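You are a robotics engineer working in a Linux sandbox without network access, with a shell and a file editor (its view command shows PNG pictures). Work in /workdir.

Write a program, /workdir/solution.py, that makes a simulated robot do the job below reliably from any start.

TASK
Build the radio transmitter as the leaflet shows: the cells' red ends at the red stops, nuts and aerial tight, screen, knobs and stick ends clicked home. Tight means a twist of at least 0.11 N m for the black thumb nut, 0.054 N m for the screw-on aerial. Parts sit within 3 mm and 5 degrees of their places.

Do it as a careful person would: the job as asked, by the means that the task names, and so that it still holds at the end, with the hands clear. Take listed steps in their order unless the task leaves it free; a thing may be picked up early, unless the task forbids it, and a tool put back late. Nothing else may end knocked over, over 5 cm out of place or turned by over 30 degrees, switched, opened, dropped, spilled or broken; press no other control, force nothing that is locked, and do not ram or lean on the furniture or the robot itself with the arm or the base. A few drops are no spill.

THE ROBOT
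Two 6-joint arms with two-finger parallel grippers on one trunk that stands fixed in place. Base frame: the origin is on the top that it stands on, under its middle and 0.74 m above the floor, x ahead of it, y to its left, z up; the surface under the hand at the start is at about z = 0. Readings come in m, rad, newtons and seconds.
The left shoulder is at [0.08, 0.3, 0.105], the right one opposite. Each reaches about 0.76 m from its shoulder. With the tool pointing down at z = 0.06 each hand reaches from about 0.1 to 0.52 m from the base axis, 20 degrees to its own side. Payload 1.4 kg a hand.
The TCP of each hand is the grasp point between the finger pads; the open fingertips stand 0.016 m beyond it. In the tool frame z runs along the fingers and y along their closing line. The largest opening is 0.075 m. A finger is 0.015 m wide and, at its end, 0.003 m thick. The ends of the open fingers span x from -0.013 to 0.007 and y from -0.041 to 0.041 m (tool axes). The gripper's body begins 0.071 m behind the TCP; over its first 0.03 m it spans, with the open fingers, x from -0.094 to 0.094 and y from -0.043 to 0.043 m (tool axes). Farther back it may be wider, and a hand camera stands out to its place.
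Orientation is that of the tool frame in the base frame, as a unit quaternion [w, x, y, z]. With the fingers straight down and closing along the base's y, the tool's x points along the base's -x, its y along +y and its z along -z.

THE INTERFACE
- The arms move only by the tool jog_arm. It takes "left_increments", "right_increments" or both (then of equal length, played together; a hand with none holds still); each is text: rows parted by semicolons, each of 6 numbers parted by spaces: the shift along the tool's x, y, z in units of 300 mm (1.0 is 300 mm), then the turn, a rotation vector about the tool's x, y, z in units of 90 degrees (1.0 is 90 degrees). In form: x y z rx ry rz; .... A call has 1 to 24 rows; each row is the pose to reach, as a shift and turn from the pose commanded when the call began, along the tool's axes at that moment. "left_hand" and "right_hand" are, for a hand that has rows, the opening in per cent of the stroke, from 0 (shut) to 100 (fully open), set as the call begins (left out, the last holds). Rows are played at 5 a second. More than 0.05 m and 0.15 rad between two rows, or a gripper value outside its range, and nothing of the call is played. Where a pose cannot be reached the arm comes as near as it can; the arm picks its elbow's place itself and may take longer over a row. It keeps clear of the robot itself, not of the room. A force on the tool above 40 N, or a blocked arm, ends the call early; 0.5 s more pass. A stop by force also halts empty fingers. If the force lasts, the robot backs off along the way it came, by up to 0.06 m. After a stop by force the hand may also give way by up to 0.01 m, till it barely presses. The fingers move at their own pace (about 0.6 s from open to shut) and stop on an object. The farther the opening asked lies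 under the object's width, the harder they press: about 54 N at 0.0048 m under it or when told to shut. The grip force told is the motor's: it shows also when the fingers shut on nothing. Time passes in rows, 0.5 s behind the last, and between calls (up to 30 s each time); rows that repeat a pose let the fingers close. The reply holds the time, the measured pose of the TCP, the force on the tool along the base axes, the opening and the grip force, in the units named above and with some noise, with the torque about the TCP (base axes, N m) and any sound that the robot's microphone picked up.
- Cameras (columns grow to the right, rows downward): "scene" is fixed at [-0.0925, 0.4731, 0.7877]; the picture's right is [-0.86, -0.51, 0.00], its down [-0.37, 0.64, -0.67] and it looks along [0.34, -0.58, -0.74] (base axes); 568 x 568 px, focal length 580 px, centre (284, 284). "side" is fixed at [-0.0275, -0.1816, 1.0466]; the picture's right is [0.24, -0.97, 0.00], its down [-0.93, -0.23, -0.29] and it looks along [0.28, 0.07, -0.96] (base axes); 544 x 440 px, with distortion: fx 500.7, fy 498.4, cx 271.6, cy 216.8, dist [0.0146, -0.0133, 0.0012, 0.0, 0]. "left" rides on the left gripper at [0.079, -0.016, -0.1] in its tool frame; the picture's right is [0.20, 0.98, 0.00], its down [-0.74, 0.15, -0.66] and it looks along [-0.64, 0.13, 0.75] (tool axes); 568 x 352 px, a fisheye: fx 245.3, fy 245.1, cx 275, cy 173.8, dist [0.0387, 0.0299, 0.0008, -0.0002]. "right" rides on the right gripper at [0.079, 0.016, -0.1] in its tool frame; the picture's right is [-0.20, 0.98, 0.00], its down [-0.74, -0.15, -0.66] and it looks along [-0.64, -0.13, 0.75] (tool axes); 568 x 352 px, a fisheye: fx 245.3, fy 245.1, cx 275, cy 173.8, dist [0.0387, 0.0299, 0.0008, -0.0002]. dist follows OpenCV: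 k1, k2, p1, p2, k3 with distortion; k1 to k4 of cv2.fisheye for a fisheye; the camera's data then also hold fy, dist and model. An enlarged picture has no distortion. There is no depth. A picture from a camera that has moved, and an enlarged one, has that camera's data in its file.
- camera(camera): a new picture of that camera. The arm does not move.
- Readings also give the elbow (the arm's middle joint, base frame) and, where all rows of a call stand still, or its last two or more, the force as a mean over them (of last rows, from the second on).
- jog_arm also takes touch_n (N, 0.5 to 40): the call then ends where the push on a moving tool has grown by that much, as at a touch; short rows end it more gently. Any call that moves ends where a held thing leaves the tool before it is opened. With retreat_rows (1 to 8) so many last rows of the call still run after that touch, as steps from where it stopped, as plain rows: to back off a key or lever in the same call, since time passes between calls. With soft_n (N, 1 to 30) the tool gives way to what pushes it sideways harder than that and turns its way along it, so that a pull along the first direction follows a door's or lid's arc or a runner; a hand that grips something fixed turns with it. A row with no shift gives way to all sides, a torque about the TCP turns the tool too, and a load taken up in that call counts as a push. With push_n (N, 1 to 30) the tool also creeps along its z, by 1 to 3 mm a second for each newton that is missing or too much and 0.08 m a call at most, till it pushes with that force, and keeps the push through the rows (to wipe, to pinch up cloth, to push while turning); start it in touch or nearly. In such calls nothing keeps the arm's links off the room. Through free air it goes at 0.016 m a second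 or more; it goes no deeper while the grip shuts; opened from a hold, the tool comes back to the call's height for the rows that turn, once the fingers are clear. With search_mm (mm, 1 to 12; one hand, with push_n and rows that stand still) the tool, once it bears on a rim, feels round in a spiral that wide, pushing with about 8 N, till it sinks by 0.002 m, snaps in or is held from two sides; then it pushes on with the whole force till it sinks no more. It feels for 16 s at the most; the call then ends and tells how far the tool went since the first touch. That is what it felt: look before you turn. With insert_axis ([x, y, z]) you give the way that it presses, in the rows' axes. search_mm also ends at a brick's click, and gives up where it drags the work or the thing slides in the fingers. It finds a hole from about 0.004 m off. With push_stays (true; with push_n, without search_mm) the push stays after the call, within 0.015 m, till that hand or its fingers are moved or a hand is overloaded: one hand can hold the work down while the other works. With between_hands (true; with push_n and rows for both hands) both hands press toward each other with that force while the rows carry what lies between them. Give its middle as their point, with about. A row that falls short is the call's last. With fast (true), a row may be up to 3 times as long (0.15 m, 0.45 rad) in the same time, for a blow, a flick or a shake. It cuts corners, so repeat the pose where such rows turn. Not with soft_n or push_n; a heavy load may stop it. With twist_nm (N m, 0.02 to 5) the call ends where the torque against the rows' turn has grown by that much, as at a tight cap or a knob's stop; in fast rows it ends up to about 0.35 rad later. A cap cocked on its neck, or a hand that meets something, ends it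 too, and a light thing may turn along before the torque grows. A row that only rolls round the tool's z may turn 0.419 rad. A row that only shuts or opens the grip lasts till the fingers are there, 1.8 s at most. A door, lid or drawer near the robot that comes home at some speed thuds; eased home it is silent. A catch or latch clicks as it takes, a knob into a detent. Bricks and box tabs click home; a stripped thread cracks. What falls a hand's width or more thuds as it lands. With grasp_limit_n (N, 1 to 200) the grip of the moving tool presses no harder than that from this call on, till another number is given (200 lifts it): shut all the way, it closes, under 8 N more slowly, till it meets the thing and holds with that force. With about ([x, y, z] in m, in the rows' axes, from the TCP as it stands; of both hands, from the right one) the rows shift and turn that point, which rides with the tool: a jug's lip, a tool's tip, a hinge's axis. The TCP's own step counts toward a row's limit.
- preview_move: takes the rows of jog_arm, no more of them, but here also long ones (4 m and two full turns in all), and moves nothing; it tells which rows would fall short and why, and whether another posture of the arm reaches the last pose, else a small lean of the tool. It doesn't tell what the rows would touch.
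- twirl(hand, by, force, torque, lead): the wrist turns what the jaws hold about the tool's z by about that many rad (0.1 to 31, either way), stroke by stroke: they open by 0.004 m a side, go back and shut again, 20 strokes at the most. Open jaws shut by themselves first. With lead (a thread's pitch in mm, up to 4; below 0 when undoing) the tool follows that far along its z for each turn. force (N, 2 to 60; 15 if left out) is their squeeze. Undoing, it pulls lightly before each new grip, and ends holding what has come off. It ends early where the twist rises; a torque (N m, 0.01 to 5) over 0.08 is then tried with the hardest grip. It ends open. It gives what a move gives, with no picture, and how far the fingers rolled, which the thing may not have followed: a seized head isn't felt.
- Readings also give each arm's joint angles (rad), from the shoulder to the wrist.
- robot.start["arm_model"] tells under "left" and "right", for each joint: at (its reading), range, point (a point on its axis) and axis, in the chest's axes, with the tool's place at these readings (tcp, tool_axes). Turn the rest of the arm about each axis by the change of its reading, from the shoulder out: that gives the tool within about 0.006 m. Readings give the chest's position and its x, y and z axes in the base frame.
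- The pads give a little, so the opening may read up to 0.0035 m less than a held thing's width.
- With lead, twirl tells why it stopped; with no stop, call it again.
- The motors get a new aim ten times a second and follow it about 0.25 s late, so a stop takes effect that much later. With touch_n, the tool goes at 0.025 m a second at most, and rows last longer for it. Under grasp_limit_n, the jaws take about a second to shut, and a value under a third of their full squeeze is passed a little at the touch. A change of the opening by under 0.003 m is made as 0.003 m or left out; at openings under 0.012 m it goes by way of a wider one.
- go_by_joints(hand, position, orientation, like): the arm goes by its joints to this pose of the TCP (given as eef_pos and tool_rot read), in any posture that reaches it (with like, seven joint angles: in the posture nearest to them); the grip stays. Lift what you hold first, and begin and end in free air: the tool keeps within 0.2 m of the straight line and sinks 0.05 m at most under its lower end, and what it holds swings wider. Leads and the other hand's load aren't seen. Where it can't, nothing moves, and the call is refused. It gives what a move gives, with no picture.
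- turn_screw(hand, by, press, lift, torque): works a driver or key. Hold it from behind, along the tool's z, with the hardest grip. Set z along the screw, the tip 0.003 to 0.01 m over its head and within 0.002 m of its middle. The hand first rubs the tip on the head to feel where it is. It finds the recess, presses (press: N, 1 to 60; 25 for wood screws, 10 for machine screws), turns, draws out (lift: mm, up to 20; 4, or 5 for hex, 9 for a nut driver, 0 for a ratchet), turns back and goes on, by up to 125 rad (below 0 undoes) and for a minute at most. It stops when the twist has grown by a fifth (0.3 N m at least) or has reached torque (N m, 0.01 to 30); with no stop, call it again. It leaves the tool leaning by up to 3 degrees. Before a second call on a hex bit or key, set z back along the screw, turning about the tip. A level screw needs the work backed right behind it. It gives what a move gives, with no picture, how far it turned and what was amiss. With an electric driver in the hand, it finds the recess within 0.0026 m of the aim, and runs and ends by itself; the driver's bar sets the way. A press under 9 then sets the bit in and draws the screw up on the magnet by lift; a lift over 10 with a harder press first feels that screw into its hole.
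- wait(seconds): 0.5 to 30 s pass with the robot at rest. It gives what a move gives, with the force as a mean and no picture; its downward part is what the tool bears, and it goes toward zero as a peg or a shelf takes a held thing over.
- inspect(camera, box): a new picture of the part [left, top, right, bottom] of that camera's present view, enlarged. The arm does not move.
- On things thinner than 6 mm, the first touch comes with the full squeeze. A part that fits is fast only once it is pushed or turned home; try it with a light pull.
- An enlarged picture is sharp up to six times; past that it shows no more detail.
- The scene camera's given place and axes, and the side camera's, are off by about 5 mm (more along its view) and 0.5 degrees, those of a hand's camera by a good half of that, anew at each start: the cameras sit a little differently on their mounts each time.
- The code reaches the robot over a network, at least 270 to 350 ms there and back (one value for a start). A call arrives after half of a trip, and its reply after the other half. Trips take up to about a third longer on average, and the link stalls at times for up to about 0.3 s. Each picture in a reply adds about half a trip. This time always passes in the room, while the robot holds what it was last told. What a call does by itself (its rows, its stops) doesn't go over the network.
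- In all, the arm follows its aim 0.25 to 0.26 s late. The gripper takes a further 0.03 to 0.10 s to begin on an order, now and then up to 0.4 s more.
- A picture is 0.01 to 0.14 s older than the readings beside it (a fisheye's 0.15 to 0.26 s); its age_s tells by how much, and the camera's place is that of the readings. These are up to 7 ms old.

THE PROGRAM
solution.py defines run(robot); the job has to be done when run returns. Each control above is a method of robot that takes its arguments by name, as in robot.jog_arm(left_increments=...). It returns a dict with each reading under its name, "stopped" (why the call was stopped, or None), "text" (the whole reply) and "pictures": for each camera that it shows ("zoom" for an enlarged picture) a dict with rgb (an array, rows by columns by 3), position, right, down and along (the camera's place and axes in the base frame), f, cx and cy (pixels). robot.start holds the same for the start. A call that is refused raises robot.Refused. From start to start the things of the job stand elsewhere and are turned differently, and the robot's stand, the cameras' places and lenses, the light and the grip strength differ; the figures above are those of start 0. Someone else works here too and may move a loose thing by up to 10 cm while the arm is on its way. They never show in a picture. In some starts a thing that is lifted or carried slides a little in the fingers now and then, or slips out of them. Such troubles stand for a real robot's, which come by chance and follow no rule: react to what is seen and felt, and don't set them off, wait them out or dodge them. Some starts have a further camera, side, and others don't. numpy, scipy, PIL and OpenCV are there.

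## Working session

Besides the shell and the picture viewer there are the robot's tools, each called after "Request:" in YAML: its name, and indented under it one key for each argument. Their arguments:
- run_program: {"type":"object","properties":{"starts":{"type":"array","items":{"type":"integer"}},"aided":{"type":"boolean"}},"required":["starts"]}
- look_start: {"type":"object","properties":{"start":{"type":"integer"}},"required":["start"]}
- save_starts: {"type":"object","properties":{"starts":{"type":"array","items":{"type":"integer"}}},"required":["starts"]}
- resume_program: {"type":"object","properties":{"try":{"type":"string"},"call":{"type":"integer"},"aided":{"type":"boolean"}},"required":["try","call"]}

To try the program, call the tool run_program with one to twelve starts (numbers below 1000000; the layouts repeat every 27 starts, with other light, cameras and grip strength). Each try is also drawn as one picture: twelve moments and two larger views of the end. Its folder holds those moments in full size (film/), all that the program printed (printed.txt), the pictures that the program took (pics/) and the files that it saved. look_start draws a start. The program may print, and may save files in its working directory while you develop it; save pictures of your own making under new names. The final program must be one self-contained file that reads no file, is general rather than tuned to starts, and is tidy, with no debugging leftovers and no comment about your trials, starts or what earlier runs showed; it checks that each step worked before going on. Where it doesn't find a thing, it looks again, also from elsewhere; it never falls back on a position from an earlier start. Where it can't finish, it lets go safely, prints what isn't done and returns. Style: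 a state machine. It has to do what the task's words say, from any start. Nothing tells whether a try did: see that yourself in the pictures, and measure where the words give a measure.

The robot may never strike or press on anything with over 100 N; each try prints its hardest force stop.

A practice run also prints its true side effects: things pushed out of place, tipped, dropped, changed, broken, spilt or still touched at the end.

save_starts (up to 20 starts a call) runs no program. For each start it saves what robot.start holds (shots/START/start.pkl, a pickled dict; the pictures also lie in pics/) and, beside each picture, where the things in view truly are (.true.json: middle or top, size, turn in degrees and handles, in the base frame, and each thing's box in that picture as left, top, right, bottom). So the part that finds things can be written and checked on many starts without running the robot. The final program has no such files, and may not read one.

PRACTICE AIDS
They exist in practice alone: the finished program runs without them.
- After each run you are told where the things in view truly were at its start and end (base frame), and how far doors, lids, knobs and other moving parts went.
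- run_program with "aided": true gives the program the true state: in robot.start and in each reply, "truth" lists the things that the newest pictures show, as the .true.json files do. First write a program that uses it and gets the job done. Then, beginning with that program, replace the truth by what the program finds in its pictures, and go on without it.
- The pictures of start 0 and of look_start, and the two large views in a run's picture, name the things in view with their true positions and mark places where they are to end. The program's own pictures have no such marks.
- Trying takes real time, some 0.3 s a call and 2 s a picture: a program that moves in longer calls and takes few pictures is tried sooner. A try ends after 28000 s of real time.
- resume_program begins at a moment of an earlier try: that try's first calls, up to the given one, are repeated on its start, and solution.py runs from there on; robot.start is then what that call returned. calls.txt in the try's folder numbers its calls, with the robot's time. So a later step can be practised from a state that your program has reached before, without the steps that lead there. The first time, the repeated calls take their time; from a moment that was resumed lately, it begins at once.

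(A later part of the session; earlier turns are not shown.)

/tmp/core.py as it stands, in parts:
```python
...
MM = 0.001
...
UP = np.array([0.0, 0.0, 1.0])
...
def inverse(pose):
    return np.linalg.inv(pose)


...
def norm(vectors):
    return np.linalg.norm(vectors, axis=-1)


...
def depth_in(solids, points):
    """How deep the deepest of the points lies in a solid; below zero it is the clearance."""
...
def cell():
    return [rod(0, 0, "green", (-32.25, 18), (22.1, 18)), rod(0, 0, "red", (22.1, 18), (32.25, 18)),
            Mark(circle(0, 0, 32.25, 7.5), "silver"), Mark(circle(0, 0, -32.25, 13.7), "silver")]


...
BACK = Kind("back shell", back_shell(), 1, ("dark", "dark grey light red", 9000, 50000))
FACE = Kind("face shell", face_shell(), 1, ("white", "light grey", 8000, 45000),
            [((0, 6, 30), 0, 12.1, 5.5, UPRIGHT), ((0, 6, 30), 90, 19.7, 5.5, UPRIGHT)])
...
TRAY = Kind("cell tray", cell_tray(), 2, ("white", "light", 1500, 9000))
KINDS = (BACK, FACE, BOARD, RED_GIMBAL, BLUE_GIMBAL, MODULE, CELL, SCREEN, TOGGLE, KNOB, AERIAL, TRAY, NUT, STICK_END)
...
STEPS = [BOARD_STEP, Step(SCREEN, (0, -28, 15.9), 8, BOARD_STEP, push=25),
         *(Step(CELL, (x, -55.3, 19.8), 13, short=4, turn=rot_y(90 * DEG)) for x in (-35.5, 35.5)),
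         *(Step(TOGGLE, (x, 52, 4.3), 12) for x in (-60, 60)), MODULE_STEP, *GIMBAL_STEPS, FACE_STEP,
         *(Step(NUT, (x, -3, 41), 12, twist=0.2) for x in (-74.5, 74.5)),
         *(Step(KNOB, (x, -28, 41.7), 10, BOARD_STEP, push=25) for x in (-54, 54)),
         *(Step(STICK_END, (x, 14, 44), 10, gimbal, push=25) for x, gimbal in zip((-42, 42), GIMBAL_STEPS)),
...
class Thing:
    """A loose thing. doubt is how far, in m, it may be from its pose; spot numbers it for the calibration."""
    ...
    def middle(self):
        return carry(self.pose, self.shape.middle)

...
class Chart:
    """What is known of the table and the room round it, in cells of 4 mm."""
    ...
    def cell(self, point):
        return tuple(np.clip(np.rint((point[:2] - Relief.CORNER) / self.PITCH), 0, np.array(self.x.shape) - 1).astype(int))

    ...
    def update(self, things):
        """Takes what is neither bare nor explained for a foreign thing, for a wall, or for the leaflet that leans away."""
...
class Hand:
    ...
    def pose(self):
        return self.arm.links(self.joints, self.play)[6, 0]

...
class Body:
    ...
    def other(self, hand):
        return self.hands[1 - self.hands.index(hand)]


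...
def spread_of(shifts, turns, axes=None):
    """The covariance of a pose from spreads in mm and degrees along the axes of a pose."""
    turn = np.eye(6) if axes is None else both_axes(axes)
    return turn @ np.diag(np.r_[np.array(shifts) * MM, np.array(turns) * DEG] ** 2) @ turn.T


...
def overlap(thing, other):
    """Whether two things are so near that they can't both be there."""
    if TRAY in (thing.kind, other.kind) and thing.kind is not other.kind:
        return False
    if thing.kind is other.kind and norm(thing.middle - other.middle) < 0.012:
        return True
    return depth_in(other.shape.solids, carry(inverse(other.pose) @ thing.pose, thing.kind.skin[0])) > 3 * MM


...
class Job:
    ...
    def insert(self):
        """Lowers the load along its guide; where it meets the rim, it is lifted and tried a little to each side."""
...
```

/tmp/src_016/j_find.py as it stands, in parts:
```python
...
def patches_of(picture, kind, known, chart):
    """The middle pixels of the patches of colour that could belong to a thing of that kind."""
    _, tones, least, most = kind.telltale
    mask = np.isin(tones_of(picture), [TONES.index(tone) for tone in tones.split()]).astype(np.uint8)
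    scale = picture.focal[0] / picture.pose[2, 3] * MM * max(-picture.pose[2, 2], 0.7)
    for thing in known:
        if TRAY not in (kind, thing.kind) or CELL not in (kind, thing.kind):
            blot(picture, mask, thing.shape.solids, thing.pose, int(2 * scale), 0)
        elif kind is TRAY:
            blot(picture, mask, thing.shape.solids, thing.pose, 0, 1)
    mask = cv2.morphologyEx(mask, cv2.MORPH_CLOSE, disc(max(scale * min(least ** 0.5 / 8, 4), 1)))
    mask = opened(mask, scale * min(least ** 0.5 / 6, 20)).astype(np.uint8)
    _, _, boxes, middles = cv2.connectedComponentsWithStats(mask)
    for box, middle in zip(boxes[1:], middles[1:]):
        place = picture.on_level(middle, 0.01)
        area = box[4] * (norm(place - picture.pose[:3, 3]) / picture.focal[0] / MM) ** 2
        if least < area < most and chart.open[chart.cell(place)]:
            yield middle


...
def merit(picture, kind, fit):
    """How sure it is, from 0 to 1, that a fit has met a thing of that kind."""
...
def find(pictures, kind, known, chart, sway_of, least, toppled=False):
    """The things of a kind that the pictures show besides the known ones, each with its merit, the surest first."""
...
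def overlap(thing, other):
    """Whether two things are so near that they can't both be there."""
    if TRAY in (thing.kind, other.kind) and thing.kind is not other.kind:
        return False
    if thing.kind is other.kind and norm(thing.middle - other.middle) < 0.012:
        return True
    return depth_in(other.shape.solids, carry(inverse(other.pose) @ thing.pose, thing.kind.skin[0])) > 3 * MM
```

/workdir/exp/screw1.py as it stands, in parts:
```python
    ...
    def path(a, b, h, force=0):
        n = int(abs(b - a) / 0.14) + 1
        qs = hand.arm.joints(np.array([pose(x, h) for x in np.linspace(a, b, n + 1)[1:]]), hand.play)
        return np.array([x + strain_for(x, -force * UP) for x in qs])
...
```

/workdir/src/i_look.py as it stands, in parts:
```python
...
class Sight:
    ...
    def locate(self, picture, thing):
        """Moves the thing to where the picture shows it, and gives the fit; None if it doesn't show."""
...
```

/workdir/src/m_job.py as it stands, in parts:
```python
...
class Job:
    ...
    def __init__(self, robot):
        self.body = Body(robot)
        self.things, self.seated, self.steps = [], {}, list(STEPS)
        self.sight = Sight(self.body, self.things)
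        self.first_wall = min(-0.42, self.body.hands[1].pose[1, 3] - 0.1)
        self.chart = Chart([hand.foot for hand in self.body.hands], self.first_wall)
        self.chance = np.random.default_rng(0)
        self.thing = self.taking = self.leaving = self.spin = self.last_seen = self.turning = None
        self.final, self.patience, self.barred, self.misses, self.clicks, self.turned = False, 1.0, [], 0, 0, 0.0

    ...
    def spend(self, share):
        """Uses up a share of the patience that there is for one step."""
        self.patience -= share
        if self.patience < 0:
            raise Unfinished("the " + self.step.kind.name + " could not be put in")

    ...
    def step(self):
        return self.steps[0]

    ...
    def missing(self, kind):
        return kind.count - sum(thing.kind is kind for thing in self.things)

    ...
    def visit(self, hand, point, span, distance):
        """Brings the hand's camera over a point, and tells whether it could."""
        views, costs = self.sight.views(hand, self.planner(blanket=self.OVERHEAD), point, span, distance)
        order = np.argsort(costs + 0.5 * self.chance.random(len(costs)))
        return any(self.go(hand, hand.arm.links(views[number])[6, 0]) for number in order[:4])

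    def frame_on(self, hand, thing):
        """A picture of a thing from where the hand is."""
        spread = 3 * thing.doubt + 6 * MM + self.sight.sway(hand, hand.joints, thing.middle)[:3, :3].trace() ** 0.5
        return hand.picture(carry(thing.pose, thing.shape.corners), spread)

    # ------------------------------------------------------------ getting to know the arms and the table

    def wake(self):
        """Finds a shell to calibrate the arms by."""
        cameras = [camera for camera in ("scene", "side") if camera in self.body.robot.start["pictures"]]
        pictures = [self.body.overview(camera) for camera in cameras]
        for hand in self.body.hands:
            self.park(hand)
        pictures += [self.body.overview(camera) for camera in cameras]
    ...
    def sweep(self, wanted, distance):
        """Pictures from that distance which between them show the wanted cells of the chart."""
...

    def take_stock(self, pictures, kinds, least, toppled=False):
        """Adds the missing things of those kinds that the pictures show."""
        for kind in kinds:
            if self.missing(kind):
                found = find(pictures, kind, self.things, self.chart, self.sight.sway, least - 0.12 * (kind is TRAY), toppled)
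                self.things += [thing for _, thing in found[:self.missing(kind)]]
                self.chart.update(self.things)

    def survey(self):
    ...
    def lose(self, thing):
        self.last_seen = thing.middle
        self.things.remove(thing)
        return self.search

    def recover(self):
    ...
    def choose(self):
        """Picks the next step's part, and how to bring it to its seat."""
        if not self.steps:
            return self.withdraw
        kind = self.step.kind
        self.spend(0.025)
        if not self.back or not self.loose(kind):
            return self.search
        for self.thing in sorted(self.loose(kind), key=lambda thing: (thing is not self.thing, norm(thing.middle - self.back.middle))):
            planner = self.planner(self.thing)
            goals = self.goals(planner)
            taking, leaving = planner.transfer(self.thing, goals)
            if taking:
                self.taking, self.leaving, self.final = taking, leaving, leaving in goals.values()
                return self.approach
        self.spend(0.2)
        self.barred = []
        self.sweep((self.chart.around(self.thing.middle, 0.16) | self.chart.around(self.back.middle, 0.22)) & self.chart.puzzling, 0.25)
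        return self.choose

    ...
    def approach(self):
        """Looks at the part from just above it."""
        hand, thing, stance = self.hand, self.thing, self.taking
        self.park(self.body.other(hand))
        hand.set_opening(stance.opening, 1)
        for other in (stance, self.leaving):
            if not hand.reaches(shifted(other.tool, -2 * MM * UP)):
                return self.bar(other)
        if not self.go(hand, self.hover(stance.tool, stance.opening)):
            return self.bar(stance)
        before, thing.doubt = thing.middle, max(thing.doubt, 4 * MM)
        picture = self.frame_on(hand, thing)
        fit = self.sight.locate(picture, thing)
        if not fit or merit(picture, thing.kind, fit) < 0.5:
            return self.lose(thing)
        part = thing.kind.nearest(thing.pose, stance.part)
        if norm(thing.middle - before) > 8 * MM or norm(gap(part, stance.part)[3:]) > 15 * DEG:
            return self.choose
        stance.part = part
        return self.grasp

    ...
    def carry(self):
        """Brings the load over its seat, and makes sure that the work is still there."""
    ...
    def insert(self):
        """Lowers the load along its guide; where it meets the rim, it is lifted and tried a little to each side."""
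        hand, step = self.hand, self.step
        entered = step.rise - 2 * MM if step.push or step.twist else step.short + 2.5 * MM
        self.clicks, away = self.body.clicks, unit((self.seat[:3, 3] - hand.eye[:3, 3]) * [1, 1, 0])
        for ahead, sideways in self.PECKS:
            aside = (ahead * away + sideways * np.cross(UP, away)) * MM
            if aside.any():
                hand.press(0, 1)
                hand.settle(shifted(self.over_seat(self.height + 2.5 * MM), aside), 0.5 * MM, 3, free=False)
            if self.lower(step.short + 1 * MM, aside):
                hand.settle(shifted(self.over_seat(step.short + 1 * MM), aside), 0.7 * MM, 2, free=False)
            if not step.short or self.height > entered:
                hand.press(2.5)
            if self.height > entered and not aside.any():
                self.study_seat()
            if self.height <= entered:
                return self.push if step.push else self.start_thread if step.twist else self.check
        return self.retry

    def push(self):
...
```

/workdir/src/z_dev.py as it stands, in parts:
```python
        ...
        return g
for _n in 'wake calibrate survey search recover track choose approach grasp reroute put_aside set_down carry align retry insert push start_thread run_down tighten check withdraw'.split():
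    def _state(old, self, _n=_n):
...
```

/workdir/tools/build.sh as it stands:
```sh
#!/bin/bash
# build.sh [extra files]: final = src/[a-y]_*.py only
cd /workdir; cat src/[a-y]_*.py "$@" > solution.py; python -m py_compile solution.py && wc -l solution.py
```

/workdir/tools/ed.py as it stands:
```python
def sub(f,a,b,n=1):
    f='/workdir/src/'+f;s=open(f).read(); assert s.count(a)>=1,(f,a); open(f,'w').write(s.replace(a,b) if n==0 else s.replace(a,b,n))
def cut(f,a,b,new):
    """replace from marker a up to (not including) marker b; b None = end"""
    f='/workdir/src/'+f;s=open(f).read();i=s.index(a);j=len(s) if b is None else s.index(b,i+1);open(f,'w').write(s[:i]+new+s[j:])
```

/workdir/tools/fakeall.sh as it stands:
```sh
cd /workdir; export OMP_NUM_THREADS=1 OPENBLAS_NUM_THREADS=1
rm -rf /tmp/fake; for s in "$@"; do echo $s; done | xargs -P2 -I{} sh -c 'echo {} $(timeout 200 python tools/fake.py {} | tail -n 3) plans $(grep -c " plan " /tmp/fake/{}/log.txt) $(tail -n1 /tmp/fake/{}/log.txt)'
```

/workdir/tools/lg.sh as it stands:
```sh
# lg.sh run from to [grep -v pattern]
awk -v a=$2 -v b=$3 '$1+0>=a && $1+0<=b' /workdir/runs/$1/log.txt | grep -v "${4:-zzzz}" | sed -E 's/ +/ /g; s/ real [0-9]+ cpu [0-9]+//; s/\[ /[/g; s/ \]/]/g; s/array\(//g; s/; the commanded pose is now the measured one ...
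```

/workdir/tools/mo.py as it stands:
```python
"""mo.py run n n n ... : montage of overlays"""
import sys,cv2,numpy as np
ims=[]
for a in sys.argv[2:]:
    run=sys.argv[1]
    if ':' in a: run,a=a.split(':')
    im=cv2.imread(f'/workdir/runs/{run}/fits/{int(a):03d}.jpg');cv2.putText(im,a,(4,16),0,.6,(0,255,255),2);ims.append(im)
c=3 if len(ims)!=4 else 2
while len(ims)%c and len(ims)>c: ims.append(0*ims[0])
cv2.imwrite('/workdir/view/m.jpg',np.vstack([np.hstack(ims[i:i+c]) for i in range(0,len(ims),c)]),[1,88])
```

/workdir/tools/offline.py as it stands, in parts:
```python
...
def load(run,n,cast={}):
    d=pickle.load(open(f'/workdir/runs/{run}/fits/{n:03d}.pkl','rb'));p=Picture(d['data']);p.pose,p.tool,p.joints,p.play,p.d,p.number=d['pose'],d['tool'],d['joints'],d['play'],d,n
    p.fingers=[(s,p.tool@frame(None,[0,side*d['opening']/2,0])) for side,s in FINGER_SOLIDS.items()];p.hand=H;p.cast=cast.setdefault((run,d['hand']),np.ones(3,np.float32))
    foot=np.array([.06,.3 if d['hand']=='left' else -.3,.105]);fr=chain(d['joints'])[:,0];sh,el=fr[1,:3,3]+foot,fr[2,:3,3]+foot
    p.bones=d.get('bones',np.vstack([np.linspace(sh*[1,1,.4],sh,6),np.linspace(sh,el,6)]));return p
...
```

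```bash
cd /workdir; grep -E " (find|sweep) " runs/020_start109/log.txt | head -22 | sed -E 's/ +/ /g' | cut -c1-200; python tools/mo.py 020_start109 125 127 128 129 130 141
```

```text
 8 6.8 find back shell 4 1.2s 0.82 [0.291, 0.05] z1.0
 8 6.8 find face shell 4 0.2s 0.86 [0.416, 0.235] z1.0
 93 194.3 sweep [19, 20, 21, 22, 23, 24, 25, 26, 27, 28, 29, 30, 31, 32, 33, 34, 35, 36, 37, 38] wall -0.526
 93 194.3 find board 20 1.7s 0.74 [0.134, 0.158] z1.0
 93 194.3 find red gimbal 20 0.6s 0.81 [0.477, 0.077] z1.0
 93 194.3 find blue gimbal 20 2.9s 0.79 [0.284, 0.303] z1.0
 93 194.3 find module 20 0.4s 0.88 [0.49, -0.261] z1.0
 93 194.3 find cell 20 0.2s 0.90 [0.145, -0.142] z0.1 0.85 [0.294, -0.132] z-0.0
 93 194.3 find screen 20 0.6s 0.80 [0.372, -0.114] z1.0
 93 194.3 find toggle 20 0.4s 0.82 [0.44, -0.019] z1.0 0.76 [0.163, 0.012] z1.0
 93 194.3 find knob 20 0.2s 0.81 [0.487, -0.111] z1.0 0.78 [0.405, 0.032] z1.0
 93 194.3 find aerial 20 0.2s 0.76 [0.555, -0.211] z-0.0
 93 194.3 find cell tray 20 0.6s 0.85 [0.196, -0.13] z1.0 0.55 [0.4, -0.568] z1.0
 93 194.3 find thumb nut 20 0.8s 0.88 [0.427, -0.177] z1.0 0.87 [0.338, -0.231] z1.0 0.72 [0.348, 0.114] z1.0 0.67 [0.122, -0.228] z1.0
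 93 194.3 find stick end 20 5.1s 0.90 [0.311, -0.328] z0.0 0.80 [0.181, 0.173] z-0.0 0.78 [0.119, -0.232] z-0.0 0.73 [0.23, 0.113] z-0.0
 652 1223.9 sweep [126] wall -0.526
 652 1223.9 find stick end 1 0.5s
 662 1237.1 sweep [127, 128, 129, 130, 131] wall -0.526
 662 1237.1 find stick end 5 2.0s 0.85 [0.305, 0.127] z-0.0 0.75 [0.226, -0.159] z-0.0 0.74 [0.539, -0.135] z-0.0 0.68 [0.24, 0.132] z0.0
 717 1324.3 sweep [141] wall -0.526
 717 1324.3 sweep [] wall -0.526
 717 1324.3 sweep [] wall -0.526
```

View /workdir/view/m.jpg

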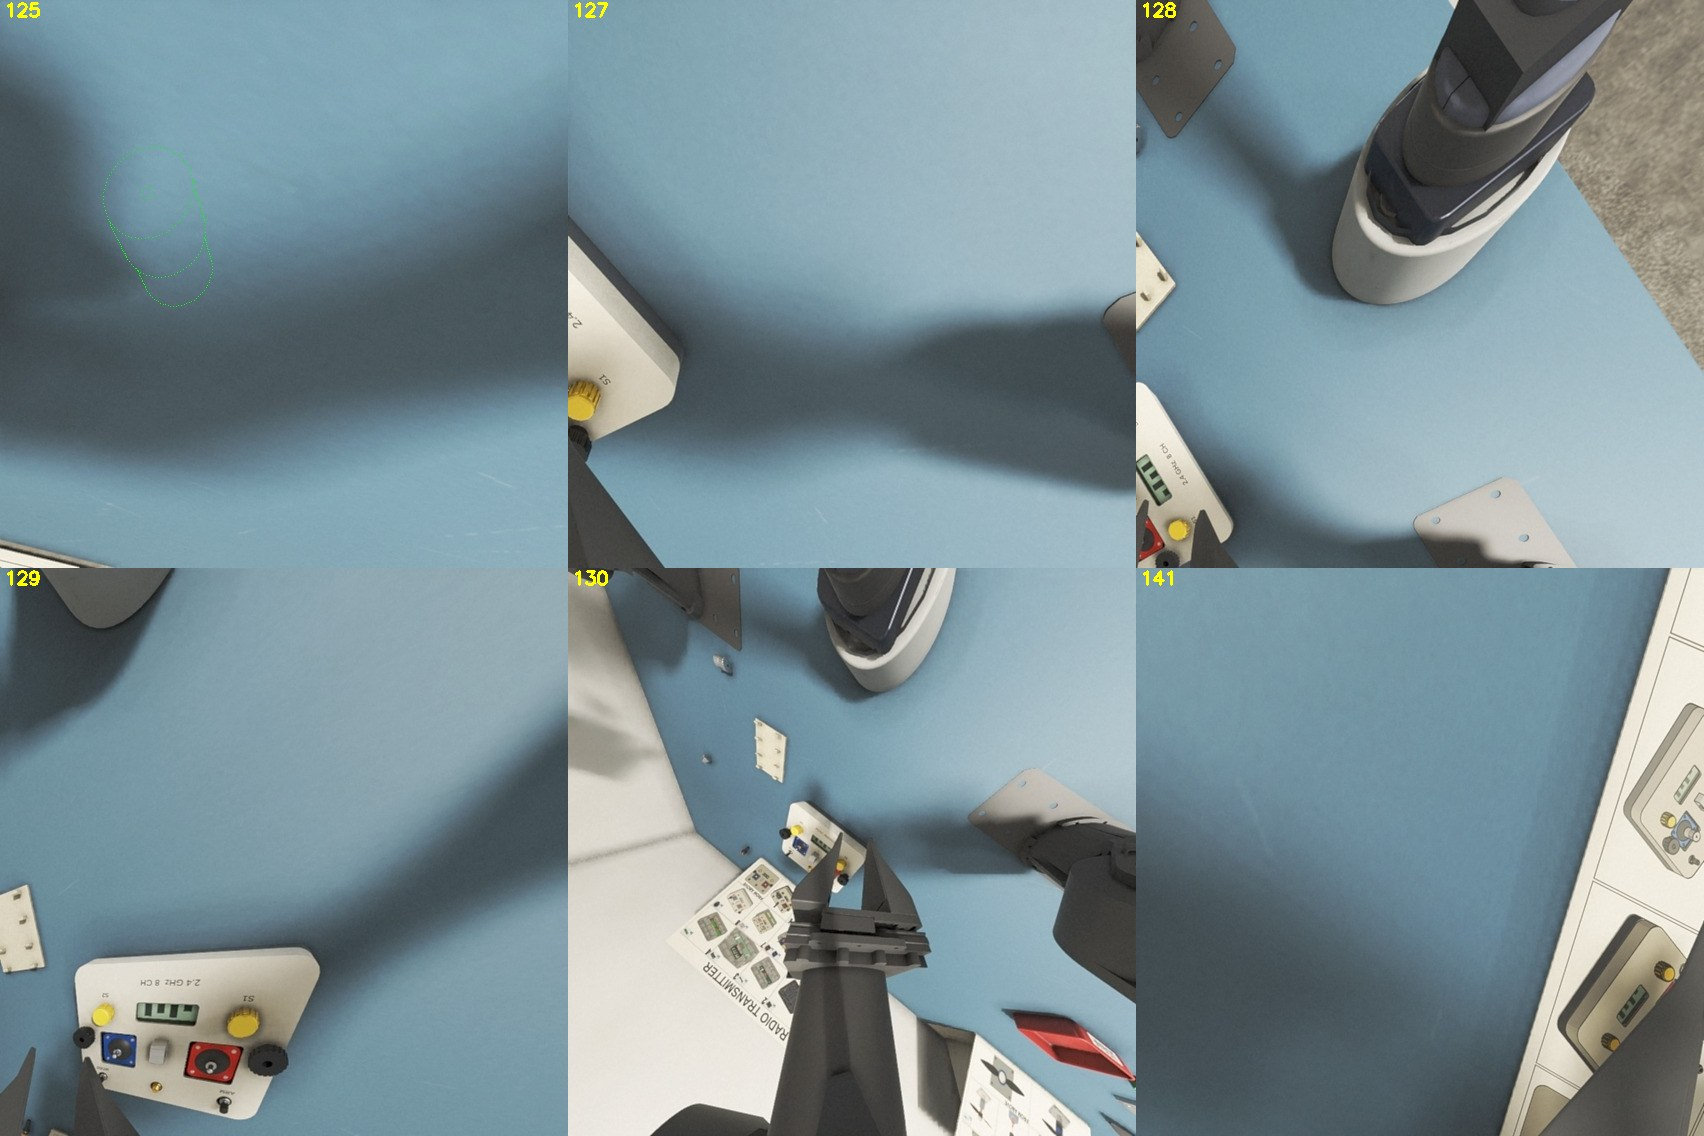

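```bash
cd /workdir; bash tools/lg.sh 020_start111 683 712 "take_aim" 230; echo; bash tools/lg.sh 020_start110 826 895 "take_aim\|glide" 170
```

```text
683 glide [0. 0. 30.] left [-1.01 -0.18 0.55 -0.08 -0.08 -0.09]
684 pic 136 locate stick end True 0.585 343 moved [2.05 -0.21 0.41 -0.31 -0.38 -0.72] z 7.2 tilt 90.31
684 == choose stick end pat 0.97
684 plan stick end [0.34 -0.1 0.01] 2 0.9s [('left', 40, '', 14, 28, 0.3, [0.34, -0.11, 0.01])), ('left', 40, '', 14, 28, 0.3, [0.36, 0.1 , 0.]))]
684 == approach stick end pat 0.95
685 travel right 4 q [-0.4 -0.1 1.6 1.4 0. -0.] left [0.26 -0.01 -0.8 0.15 -0.05 -0.23]
689 travel left 2 q [-0.79 0.39 1.73 0.36 0.56 0.6] left [-0.96 1.73 0.53 -0.07 -0.01 -0.26]
690 pic 137 locate stick end True 0.681 238 moved [-0.56 0.23 -0.47 -1.6 0.66 1.38] z 6.7 tilt 91.91
690 merit 0.74
690 == grasp stick end pat 0.95
691 glide [-2.85 1.76 -46.43] left [-0.33 0.76 0.27 -0.24 -0.16 0.04]
692 glide [-0.33 0.76 -13.73] left [0.14 0.8 0.17 0.09 -0.18 -0.05]
693 glide [0.14 0.8 0.17] left [0.07 0.77 -0.12 -0. 0. 0.03]
694 glide [0.07 0.77 -0.12] left [0.04 0.77 0.08 0. -0. -0.02]
695 jog_arm left {'left_hand': 0.0} F [-0.1, 0.0, 1.1] T -0.01 op 0.013 52.9 
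696 glide [0. 0. 25.] left [-0.41 0.74 1.66 -0.02 -0.02 0.01]
697 pic 138 load stick end True 0.638 off [-0.07 0.01 1.54 -0.03 4.66 -0.11] SLID
697 == set_down stick end pat 0.95
698 jog_arm left {} F [1.5, -0.1, -0.8] T -0.03 op 0.0 40.9 STOP heard: thud | stopped in row 18 (left hand): the held thing left the tool
698 == recover stick end pat 0.95
700 == search stick end pat 0.95
701 travel left 1 q [-0.66 0.25 1.62 0.79 0.48 -0.87] left [0.21 -2.68 -1.51 -0.11 -0.04 -0.43]
702 sweep [139] wall -0.53
702 find stick end 1 0.5s 0.78 [0.411, 0.026] z-0.0 0.56 [0.252, -0.071] z-0.0
702 == choose stick end pat 0.95
702 plan stick end [0.41 0.03 0.01] 2 0.8s [('left', 70, '', 14, 28, 0.16, [0.42, 0.03, 0.01])), ('left', 70, '', 14, 28, 0.12, [0.37, 0.1 , 0.01]))]
702 == approach stick end pat 0.92
706 travel left 2 q [-0.7 0.59 1.21 1.19 -0.31 -0.96] left [0.03 -1.36 -4.83 0.19 -0.09 -0.27]
707 pic 140 locate stick end True 0.694 255 moved [1.53 -0.97 0.18 -0.24 -1.22 -4.27] z 7.3 tilt 92.12
707 merit 0.764
707 == grasp stick end pat 0.92
708 glide [0.27 -1.62 -51.04] left [0.74 -1.89 -2.99 0.14 0.05 -0.29]
709 glide [0.74 -1.89 -16.99] left [0.53 -1.93 -1.2 0. -0.07 -0.02]
710 glide [0.53 -1.93 -1.2] left [0.62 -1.95 -1.27 -0.08 -0.12 -0.08]
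711 glide [0.62 -1.95 -1.27] left [0.46 -1.39 -0.76 -0.04 -0.01 0.08]
712 jog_arm left {'left_hand': 0.0} F [0.5, 0.5, -0.1] T 0.01 op 0.013 53.3 

827 pic 159 locate aerial True 0.531 213 moved [4.96 -0.88 0.11 -0.02 -0.08 1.04] z 0.1 tilt 0.08
827 == choose aerial pat 0.97
827 plan aerial [0.2 0.15 0.03] 2 0.0s [('left', 0, '', 15, 29, 0.0, [0.2 , 0.15, 0.])), ('left', 0, '', 15, 29, 0.05, [0.22, -0.03, 0.04]))]
827 == approach aerial pat 0.95
828 travel right 3 q [-0.7 -0.1 1.59 1.4 0. -0.] left [-0.36 0.47 -1.17 0.07 -0.05 -0.05]
832 travel left 2 q [-0.8 -0.05 2.02 1.11 -0.01 -0.06] left [-1.88 -0.7 0.47 0.05 -0.04 -0.49]
833 pic 160 locate aerial True 0.653 355 moved [-1.21 -0.84 -0.29 0.03 -0.02 0.69] z -0.2 tilt 0.10
833 merit 0.732
833 == grasp aerial pat 0.95
838 jog_arm left {'left_hand': 0.0} F [0.1, 0.2, 0.2] T -0.01 op 0.015 57.2 
840 pic 161 load aerial True 0.615 off [-0.22 -0.22 0.43 0.17 0.17 -0.] 
840 == carry aerial pat 0.95
841 travel left 5 q [-1.07 0.49 1.32 1.27 -0.01 -0.57] left [1.84 -1.78 -1.85 0.17 -0.05 -0.07]
842 pic 162 load aerial True 0.641 off [0.08 -0.21 0.04 0.06 0.24 -0.] 
842 pic 162 locate face shell True 0.628 428 moved [1.16 -1.49 -0.03 -0.05 -0.08 -0.2] z 17.3 tilt 0.11
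842 guide module 0.959 48 [-0.42 -0.43 -0.01 0.02 -0.02 0.01]
842 == align aerial pat 0.95
846 pic 163 load aerial True 0.637 off [-0.09 -0.12 0.25 0.02 0.14 -0.01] 
846 pic 163 locate face shell True 0.674 362 moved [0.73 0.48 -0.07 0.01 -0.1 0.02] z 17.3 tilt 0.02
846 guide module 0.0 0 [0. 0. 0. 0. 0. 0.]
850 == insert aerial pat 0.95
853 press 2.5 [-0.47 0.27 5.56 0.08 0.03 -0.01]
854 pic 164 load aerial True 0.645 off [-0.22 -0.2 -0.04 0.11 -0.59 -0.01] 
854 pic 164 locate face shell True 0.685 338 moved [0.1 -0.16 -0.1 -0.01 -0.12 -0.03] z 17.2 tilt 0.11
854 guide module 0.0 0 [0. 0. 0. 0. 0. 0.]
860 press 2.5 [-0.57 -0.05 6.15 -0.13 -0.29 0.26]
866 press 2.5 [0.13 0.21 6.05 -0.06 0.05 0.12]
872 press 2.5 [0.07 0.44 5.8 -0.31 0. 0.05]
878 press 2.5 [-0.93 -0.92 5.98 -0.3 -0. -0.09]
884 press 2.5 [-1.39 -0.02 5.89 -0.3 -0.01 -0.01]
890 press 2.5 [0.56 0.03 5.82 -0.4 0.14 0.17]
890 == retry aerial pat 0.95 h 5.8
892 == carry aerial pat 0.89
893 travel left 4 q [-1.07 0.53 1.28 1.29 -0.01 -0.57] left [-0.28 0.34 2.07 -0.43 -0.16 -0.18]
894 pic 165 load aerial True 0.645 off [-0.05 -0.21 0.3 0.21 0.28 -0.02] 
894 pic 165 locate face shell True 0.654 417 moved [0.16 -0.07 0.14 -0. -0.08 -0.14] z 17.3 tilt 0.19
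894 guide module 0.977 46 [0.6 0.26 0.02 -0.01 0.03 -0.]
894 == align aerial pat 0.89
```

```bash
cd /workdir; export OMP_NUM_THREADS=1 OPENBLAS_NUM_THREADS=1; cat > /tmp/e3.py <<'E'
from ed import *
sub('j_find.py','''        area = box[4] * (norm(place - picture.pose[:3, 3]) / picture.focal[0] / MM) ** 2
        if least < area < most and chart.open[chart.cell(place)]:''','''        pitch = norm(place - picture.pose[:3, 3]) / picture.focal[0]
        if least < box[4] * (pitch / MM) ** 2 < most and kind.size > 28 * pitch and chart.open[chart.cell(place)]:''')
sub('j_find.py','''    if thing.kind is other.kind and norm(thing.middle - other.middle) < 0.012:
        return True
''','''    middle = carry(inverse(other.pose), thing.middle)
    if other.kind is not BACK and np.all((other.shape.low - 3 * MM < middle) & (middle < other.shape.high + 3 * MM) | (UP > 0) * (other.kind is FACE)):
        return True
''')
sub('m_job.py','''                found = find(pictures, kind, self.things, self.chart, self.sight.sway, least - 0.12 * (kind is TRAY), toppled)
                self.things += [thing for _, thing in found[:self.missing(kind)]]
''','''                found = find(pictures, kind, self.things, self.chart, self.sight.sway, least - 0.12 * (kind is TRAY), toppled)
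                sure = [thing for worth, thing in found if kind is TRAY or worth - 0.08 * self.letdowns_at(thing.middle) > least]
                self.things += sure[:self.missing(kind)]
''')
sub('m_job.py','''    def take_stock(self''','''    def letdowns_at(self, point):
        """How often a thing that was thought to be there has not borne a closer look."""
        return sum(norm(point - place) < 0.012 for place in self.letdowns)

    def take_stock(self''')
sub('m_job.py','''        self.last_seen = thing.middle
        self.things.remove(thing)
''','''        self.last_seen = thing.middle
        self.letdowns.append(thing.middle)
        self.things.remove(thing)
''')
sub('m_job.py','self.things, self.seated, self.steps = [], {}, list(STEPS)','self.things, self.letdowns, self.seated, self.steps = [], [], {}, list(STEPS)')
sub('m_job.py','''        self.spend(0.2)
        self.barred = []
        self.sweep(''','''        return self.reconsider

    def reconsider(self):
        """Finds no way for a part, so looks closely at it and at what seems to be in the way."""
        self.spend(0.15)
        self.barred, thing = [], self.thing
        hand = min(self.body.hands, key=lambda hand: abs(norm(thing.middle - hand.foot) - 0.3))
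        if self.visit(hand, thing.middle, thing.kind.size / 2 + 0.02, 0.2 + thing.kind.size / 2) and not self.confirm(hand, thing):
            return self.lose(thing)
        self.sweep(''')
sub('m_job.py','''        before, thing.doubt = thing.middle, max(thing.doubt, 4 * MM)
        picture = self.frame_on(hand, thing)
        fit = self.sight.locate(picture, thing)
        if not fit or merit(picture, thing.kind, fit) < 0.5:
            return self.lose(thing)
''','''        before = thing.middle
        if not self.confirm(hand, thing):
            return self.lose(thing)
''')
sub('m_job.py','''    # ------------------------------------------------------------ getting to know''','''    def confirm(self, hand, thing):
        """Measures a thing from where the hand is, and tells whether it is there."""
        thing.doubt = max(thing.doubt, 4 * MM)
        picture = self.frame_on(hand, thing)
        fit = self.sight.locate(picture, thing)
        return fit is not None and merit(picture, thing.kind, fit) > 0.5

    # ------------------------------------------------------------ getting to know''')
sub('m_job.py','''            if self.height <= entered:
                return self.push if step.push else self.start_thread if step.twist else self.check
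''','''            if self.height <= entered:
                return self.push if step.push else self.start_thread if step.twist else self.check
            entered += 0.25 * MM
''')
sub('z_dev.py',"track choose approach","track choose reconsider approach")
E
PYTHONPATH=tools python /tmp/e3.py; sed -n 1,200p tools/offline.py | head -60
```

```text
"""helpers to rebuild pictures of a run"""
import pickle,glob,sys
sys.path.insert(0,'/tmp')
from core import *
np.set_printoptions(precision=2,suppress=True,linewidth=200)
class H:
    load=None
def load(run,n,cast={}):
    d=pickle.load(open(f'/workdir/runs/{run}/fits/{n:03d}.pkl','rb'));p=Picture(d['data']);p.pose,p.tool,p.joints,p.play,p.d,p.number=d['pose'],d['tool'],d['joints'],d['play'],d,n
    p.fingers=[(s,p.tool@frame(None,[0,side*d['opening']/2,0])) for side,s in FINGER_SOLIDS.items()];p.hand=H;p.cast=cast.setdefault((run,d['hand']),np.ones(3,np.float32))
    foot=np.array([.06,.3 if d['hand']=='left' else -.3,.105]);fr=chain(d['joints'])[:,0];sh,el=fr[1,:3,3]+foot,fr[2,:3,3]+foot
    p.bones=d.get('bones',np.vstack([np.linspace(sh*[1,1,.4],sh,6),np.linspace(sh,el,6)]));return p
PAL=np.array([[0,0,0],[60,90,140],[255,0,0],[255,140,0],[255,255,0],[0,220,0],[0,0,255],[50,50,50],[130,130,130],[255,255,255]],np.uint8)
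def crops(ps,point,r=60,size=300):
    o=[]
    for p in ps:
        c=p.project(np.array(point))
        if p.holds(c,15):
            u,v=np.clip(c.astype(int),r,p.size-r);a=[cv2.resize(x[v-r:v+r,u-r:u+r],(size,size),interpolation=0) for x in(p.rgb,PAL[tones_of(p)])];cv2.putText(a[0],str(p.number),(3,16),0,.6,(255,255,0),2);o.append(np.vstack(a))
    cv2.imwrite('/workdir/view/m.jpg',np.hstack(o[:5])[...,::-1])
```

```bash
cd /workdir; export OMP_NUM_THREADS=1 OPENBLAS_NUM_THREADS=1; cat > /tmp/e4.py <<'E'
from ed import *
cut('j_find.py','    middle = carry(inverse(other.pose), thing.middle)','    return depth_in(other.shape.solids','''    if thing.kind is other.kind and norm(thing.middle - other.middle) < 0.012:
        return True
    footprint = cv2.convexHull(carry(other.pose, other.shape.corners)[:, :2].astype(np.float32))
    if other.kind is not BACK and cv2.pointPolygonTest(footprint, thing.middle[:2].tolist(), True) > -3 * MM:
        return True
''')
E
PYTHONPATH=tools python /tmp/e4.py; cat src/[a-y]_*.py > /tmp/core.py; cat > tools/resurvey.py <<'E'
"""replays the finder on a run's survey pictures and compares with the truth"""
import sys;sys.path.insert(0,'/workdir/tools')
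from offline import *
import types,time
NAMES={'board':'main board','screen':'display','cell':'round cell','toggle':'toggle','module':'module','red gimbal':'red stick','blue gimbal':'blue stick','thumb nut':'thumb nut','knob':'knob','stick end':'stick end','aerial':'aerial','cell tray':'tray'}
for run in sys.argv[1:]:
    ck=pickle.load(open(sorted(glob.glob(f'/workdir/runs/{run}/ck/*.pkl'))[0],'rb'));kinds={k.name:k for k in KINDS}
    ps=[];truth=[]
    for f in sorted(glob.glob(f'/workdir/runs/{run}/fits/*.pkl'))[:70]:
        d=pickle.load(open(f,'rb'))
        if d['state'][0]=='survey':
            ps.append(load(run,int(f[-7:-4])));truth+=d['truth'] or []
    c=Chart([np.array([.06,.3,.105]),np.array([.06,-.3,.105])],-.42);c.bare,c.explained=(np.unpackbits(x)[:c.x.size].reshape(c.x.shape)>0 for x in ck['chart'][:2]);c.wall=ck['chart'][2]
    things=[Thing(kinds[n],p,.001) for n,p,_,_ in ck['things'] if 'shell' in n];c.update(things);out=[];t0=time.time()
    for k in KINDS[2:]:
        fs=find(ps,k,things,c,lambda *a:spread_of([1.5]*3,[.3]*3),.6);s=k.name[:5]+':'
        for w,t in fs[:4]:
            ok=any(NAMES[k.name] in x['name'] and norm(np.array(x['centre'][:2])-t.middle[:2])<.012 for x in truth)
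            s+=' %.2f%s'%(w,'' if ok else '(%.2f,%.2f)'%tuple(t.middle[:2]))
        things+=[t for w,t in fs if w>.73-.12*(k is TRAY)][:k.count];out.append(s)
    print(run[-8:],len(ps),' | '.join(out),'%.0fs'%(time.time()-t0))
E
(python tools/resurvey.py 020_start109 020_start110 020_start111 & python tools/resurvey.py 016_start4 016_start9 016_start15; wait)
```

```text
start109 20 board: 0.74 | red g: 0.81 | blue : 0.79 | modul: 0.88 | cell: 0.90 0.85 | scree: 0.81 | toggl: 0.82 0.76 | knob: 0.81 0.78(0.40,0.03) | aeria: 0.76(0.55,-0.21) | cell : 0.84(0.20,-0.13) | thumb: 0.88 0.87 | stick: 0.90 0.76 0.63(0.55,0.27) 0.60(0.36,0.02) 10s
start110 25 board: 0.79 | red g: 0.78 | blue : 0.77 | modul: 0.86 | cell: 0.94 0.90 | scree: 0.83 | toggl: 0.85 0.82 | knob: 0.86(0.37,-0.15) 0.79 | aeria: 0.89(0.43,-0.34) | cell : | thumb: 0.87 0.86 | stick: 0.84 0.83 0.70(0.14,0.13) 0.66(0.27,-0.19) 11s
start111 28 board: 0.80 | red g: 0.72 | blue : 0.84 | modul: 0.84 | cell: 0.98 0.89 | scree: 0.82 | toggl: 0.84 0.83 | knob: 0.79(0.48,-0.02) 0.64 | aeria: 0.86(0.44,-0.25) | cell : 0.86(0.22,-0.09) | thumb: 0.93 0.91 0.60(0.17,-0.41) | stick: 0.77 0.74 0.66(0.20,-0.12) 0.66(0.14,-0.15) 16s
6_start4 31 board: 0.78 | red g: 0.81 | blue : 0.84 | modul: 0.83 | cell: 0.85 0.82 | scree: 0.77 | toggl: 0.82 0.81 | knob: 0.81(0.42,-0.25) 0.80 | aeria: 0.80(0.39,-0.19) | cell : 0.69(0.46,-0.56) 0.64(0.20,-0.10) | thumb: 0.84 0.81 0.61(0.20,-0.36) | stick: 0.83 0.78 18s
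6_start9 27 board: 0.79 | red g: 0.88 | blue : 0.76 | modul: 0.87 | cell: 0.95 0.86 | scree: 0.74 | toggl: 0.83 0.82 | knob: 0.81(0.44,-0.04) 0.79 | aeria: 0.83(0.53,-0.15) | cell : 0.84(0.26,-0.05) 0.68(0.58,0.20) | thumb: 0.82 0.82 0.63(0.22,-0.21) 0.60(0.43,0.01) | stick: 0.86 12s
_start15 19 board: 0.82 | red g: 0.93 | blue : 0.75 | modul: 0.87 | cell: 0.89 0.88 0.66(0.49,0.11) | scree: 0.78 | toggl: 0.86 0.82 | knob: 0.76 0.76(0.47,-0.09) | aeria: 0.74(0.48,-0.15) | cell : 0.71(0.26,-0.05) 0.65(0.27,-0.47) | thumb: 0.84 0.82 | stick: 0.90 0.89 0.70(0.55,0.36) 10s
```

```bash
cd /workdir; bash tools/build.sh src/z_dev.py && bash tools/fakeall.sh 0 1 2 3
```

```text
2600 solution.py
1 plans 25 794 1183.0 end real 25 cpu 26
0 plans 28 743 1030.8 end real 38 cpu 39
2 plans 26 741 1066.6 end real 34 cpu 35
3 plans 23 865 1392.0 end real 23 cpu 24
```

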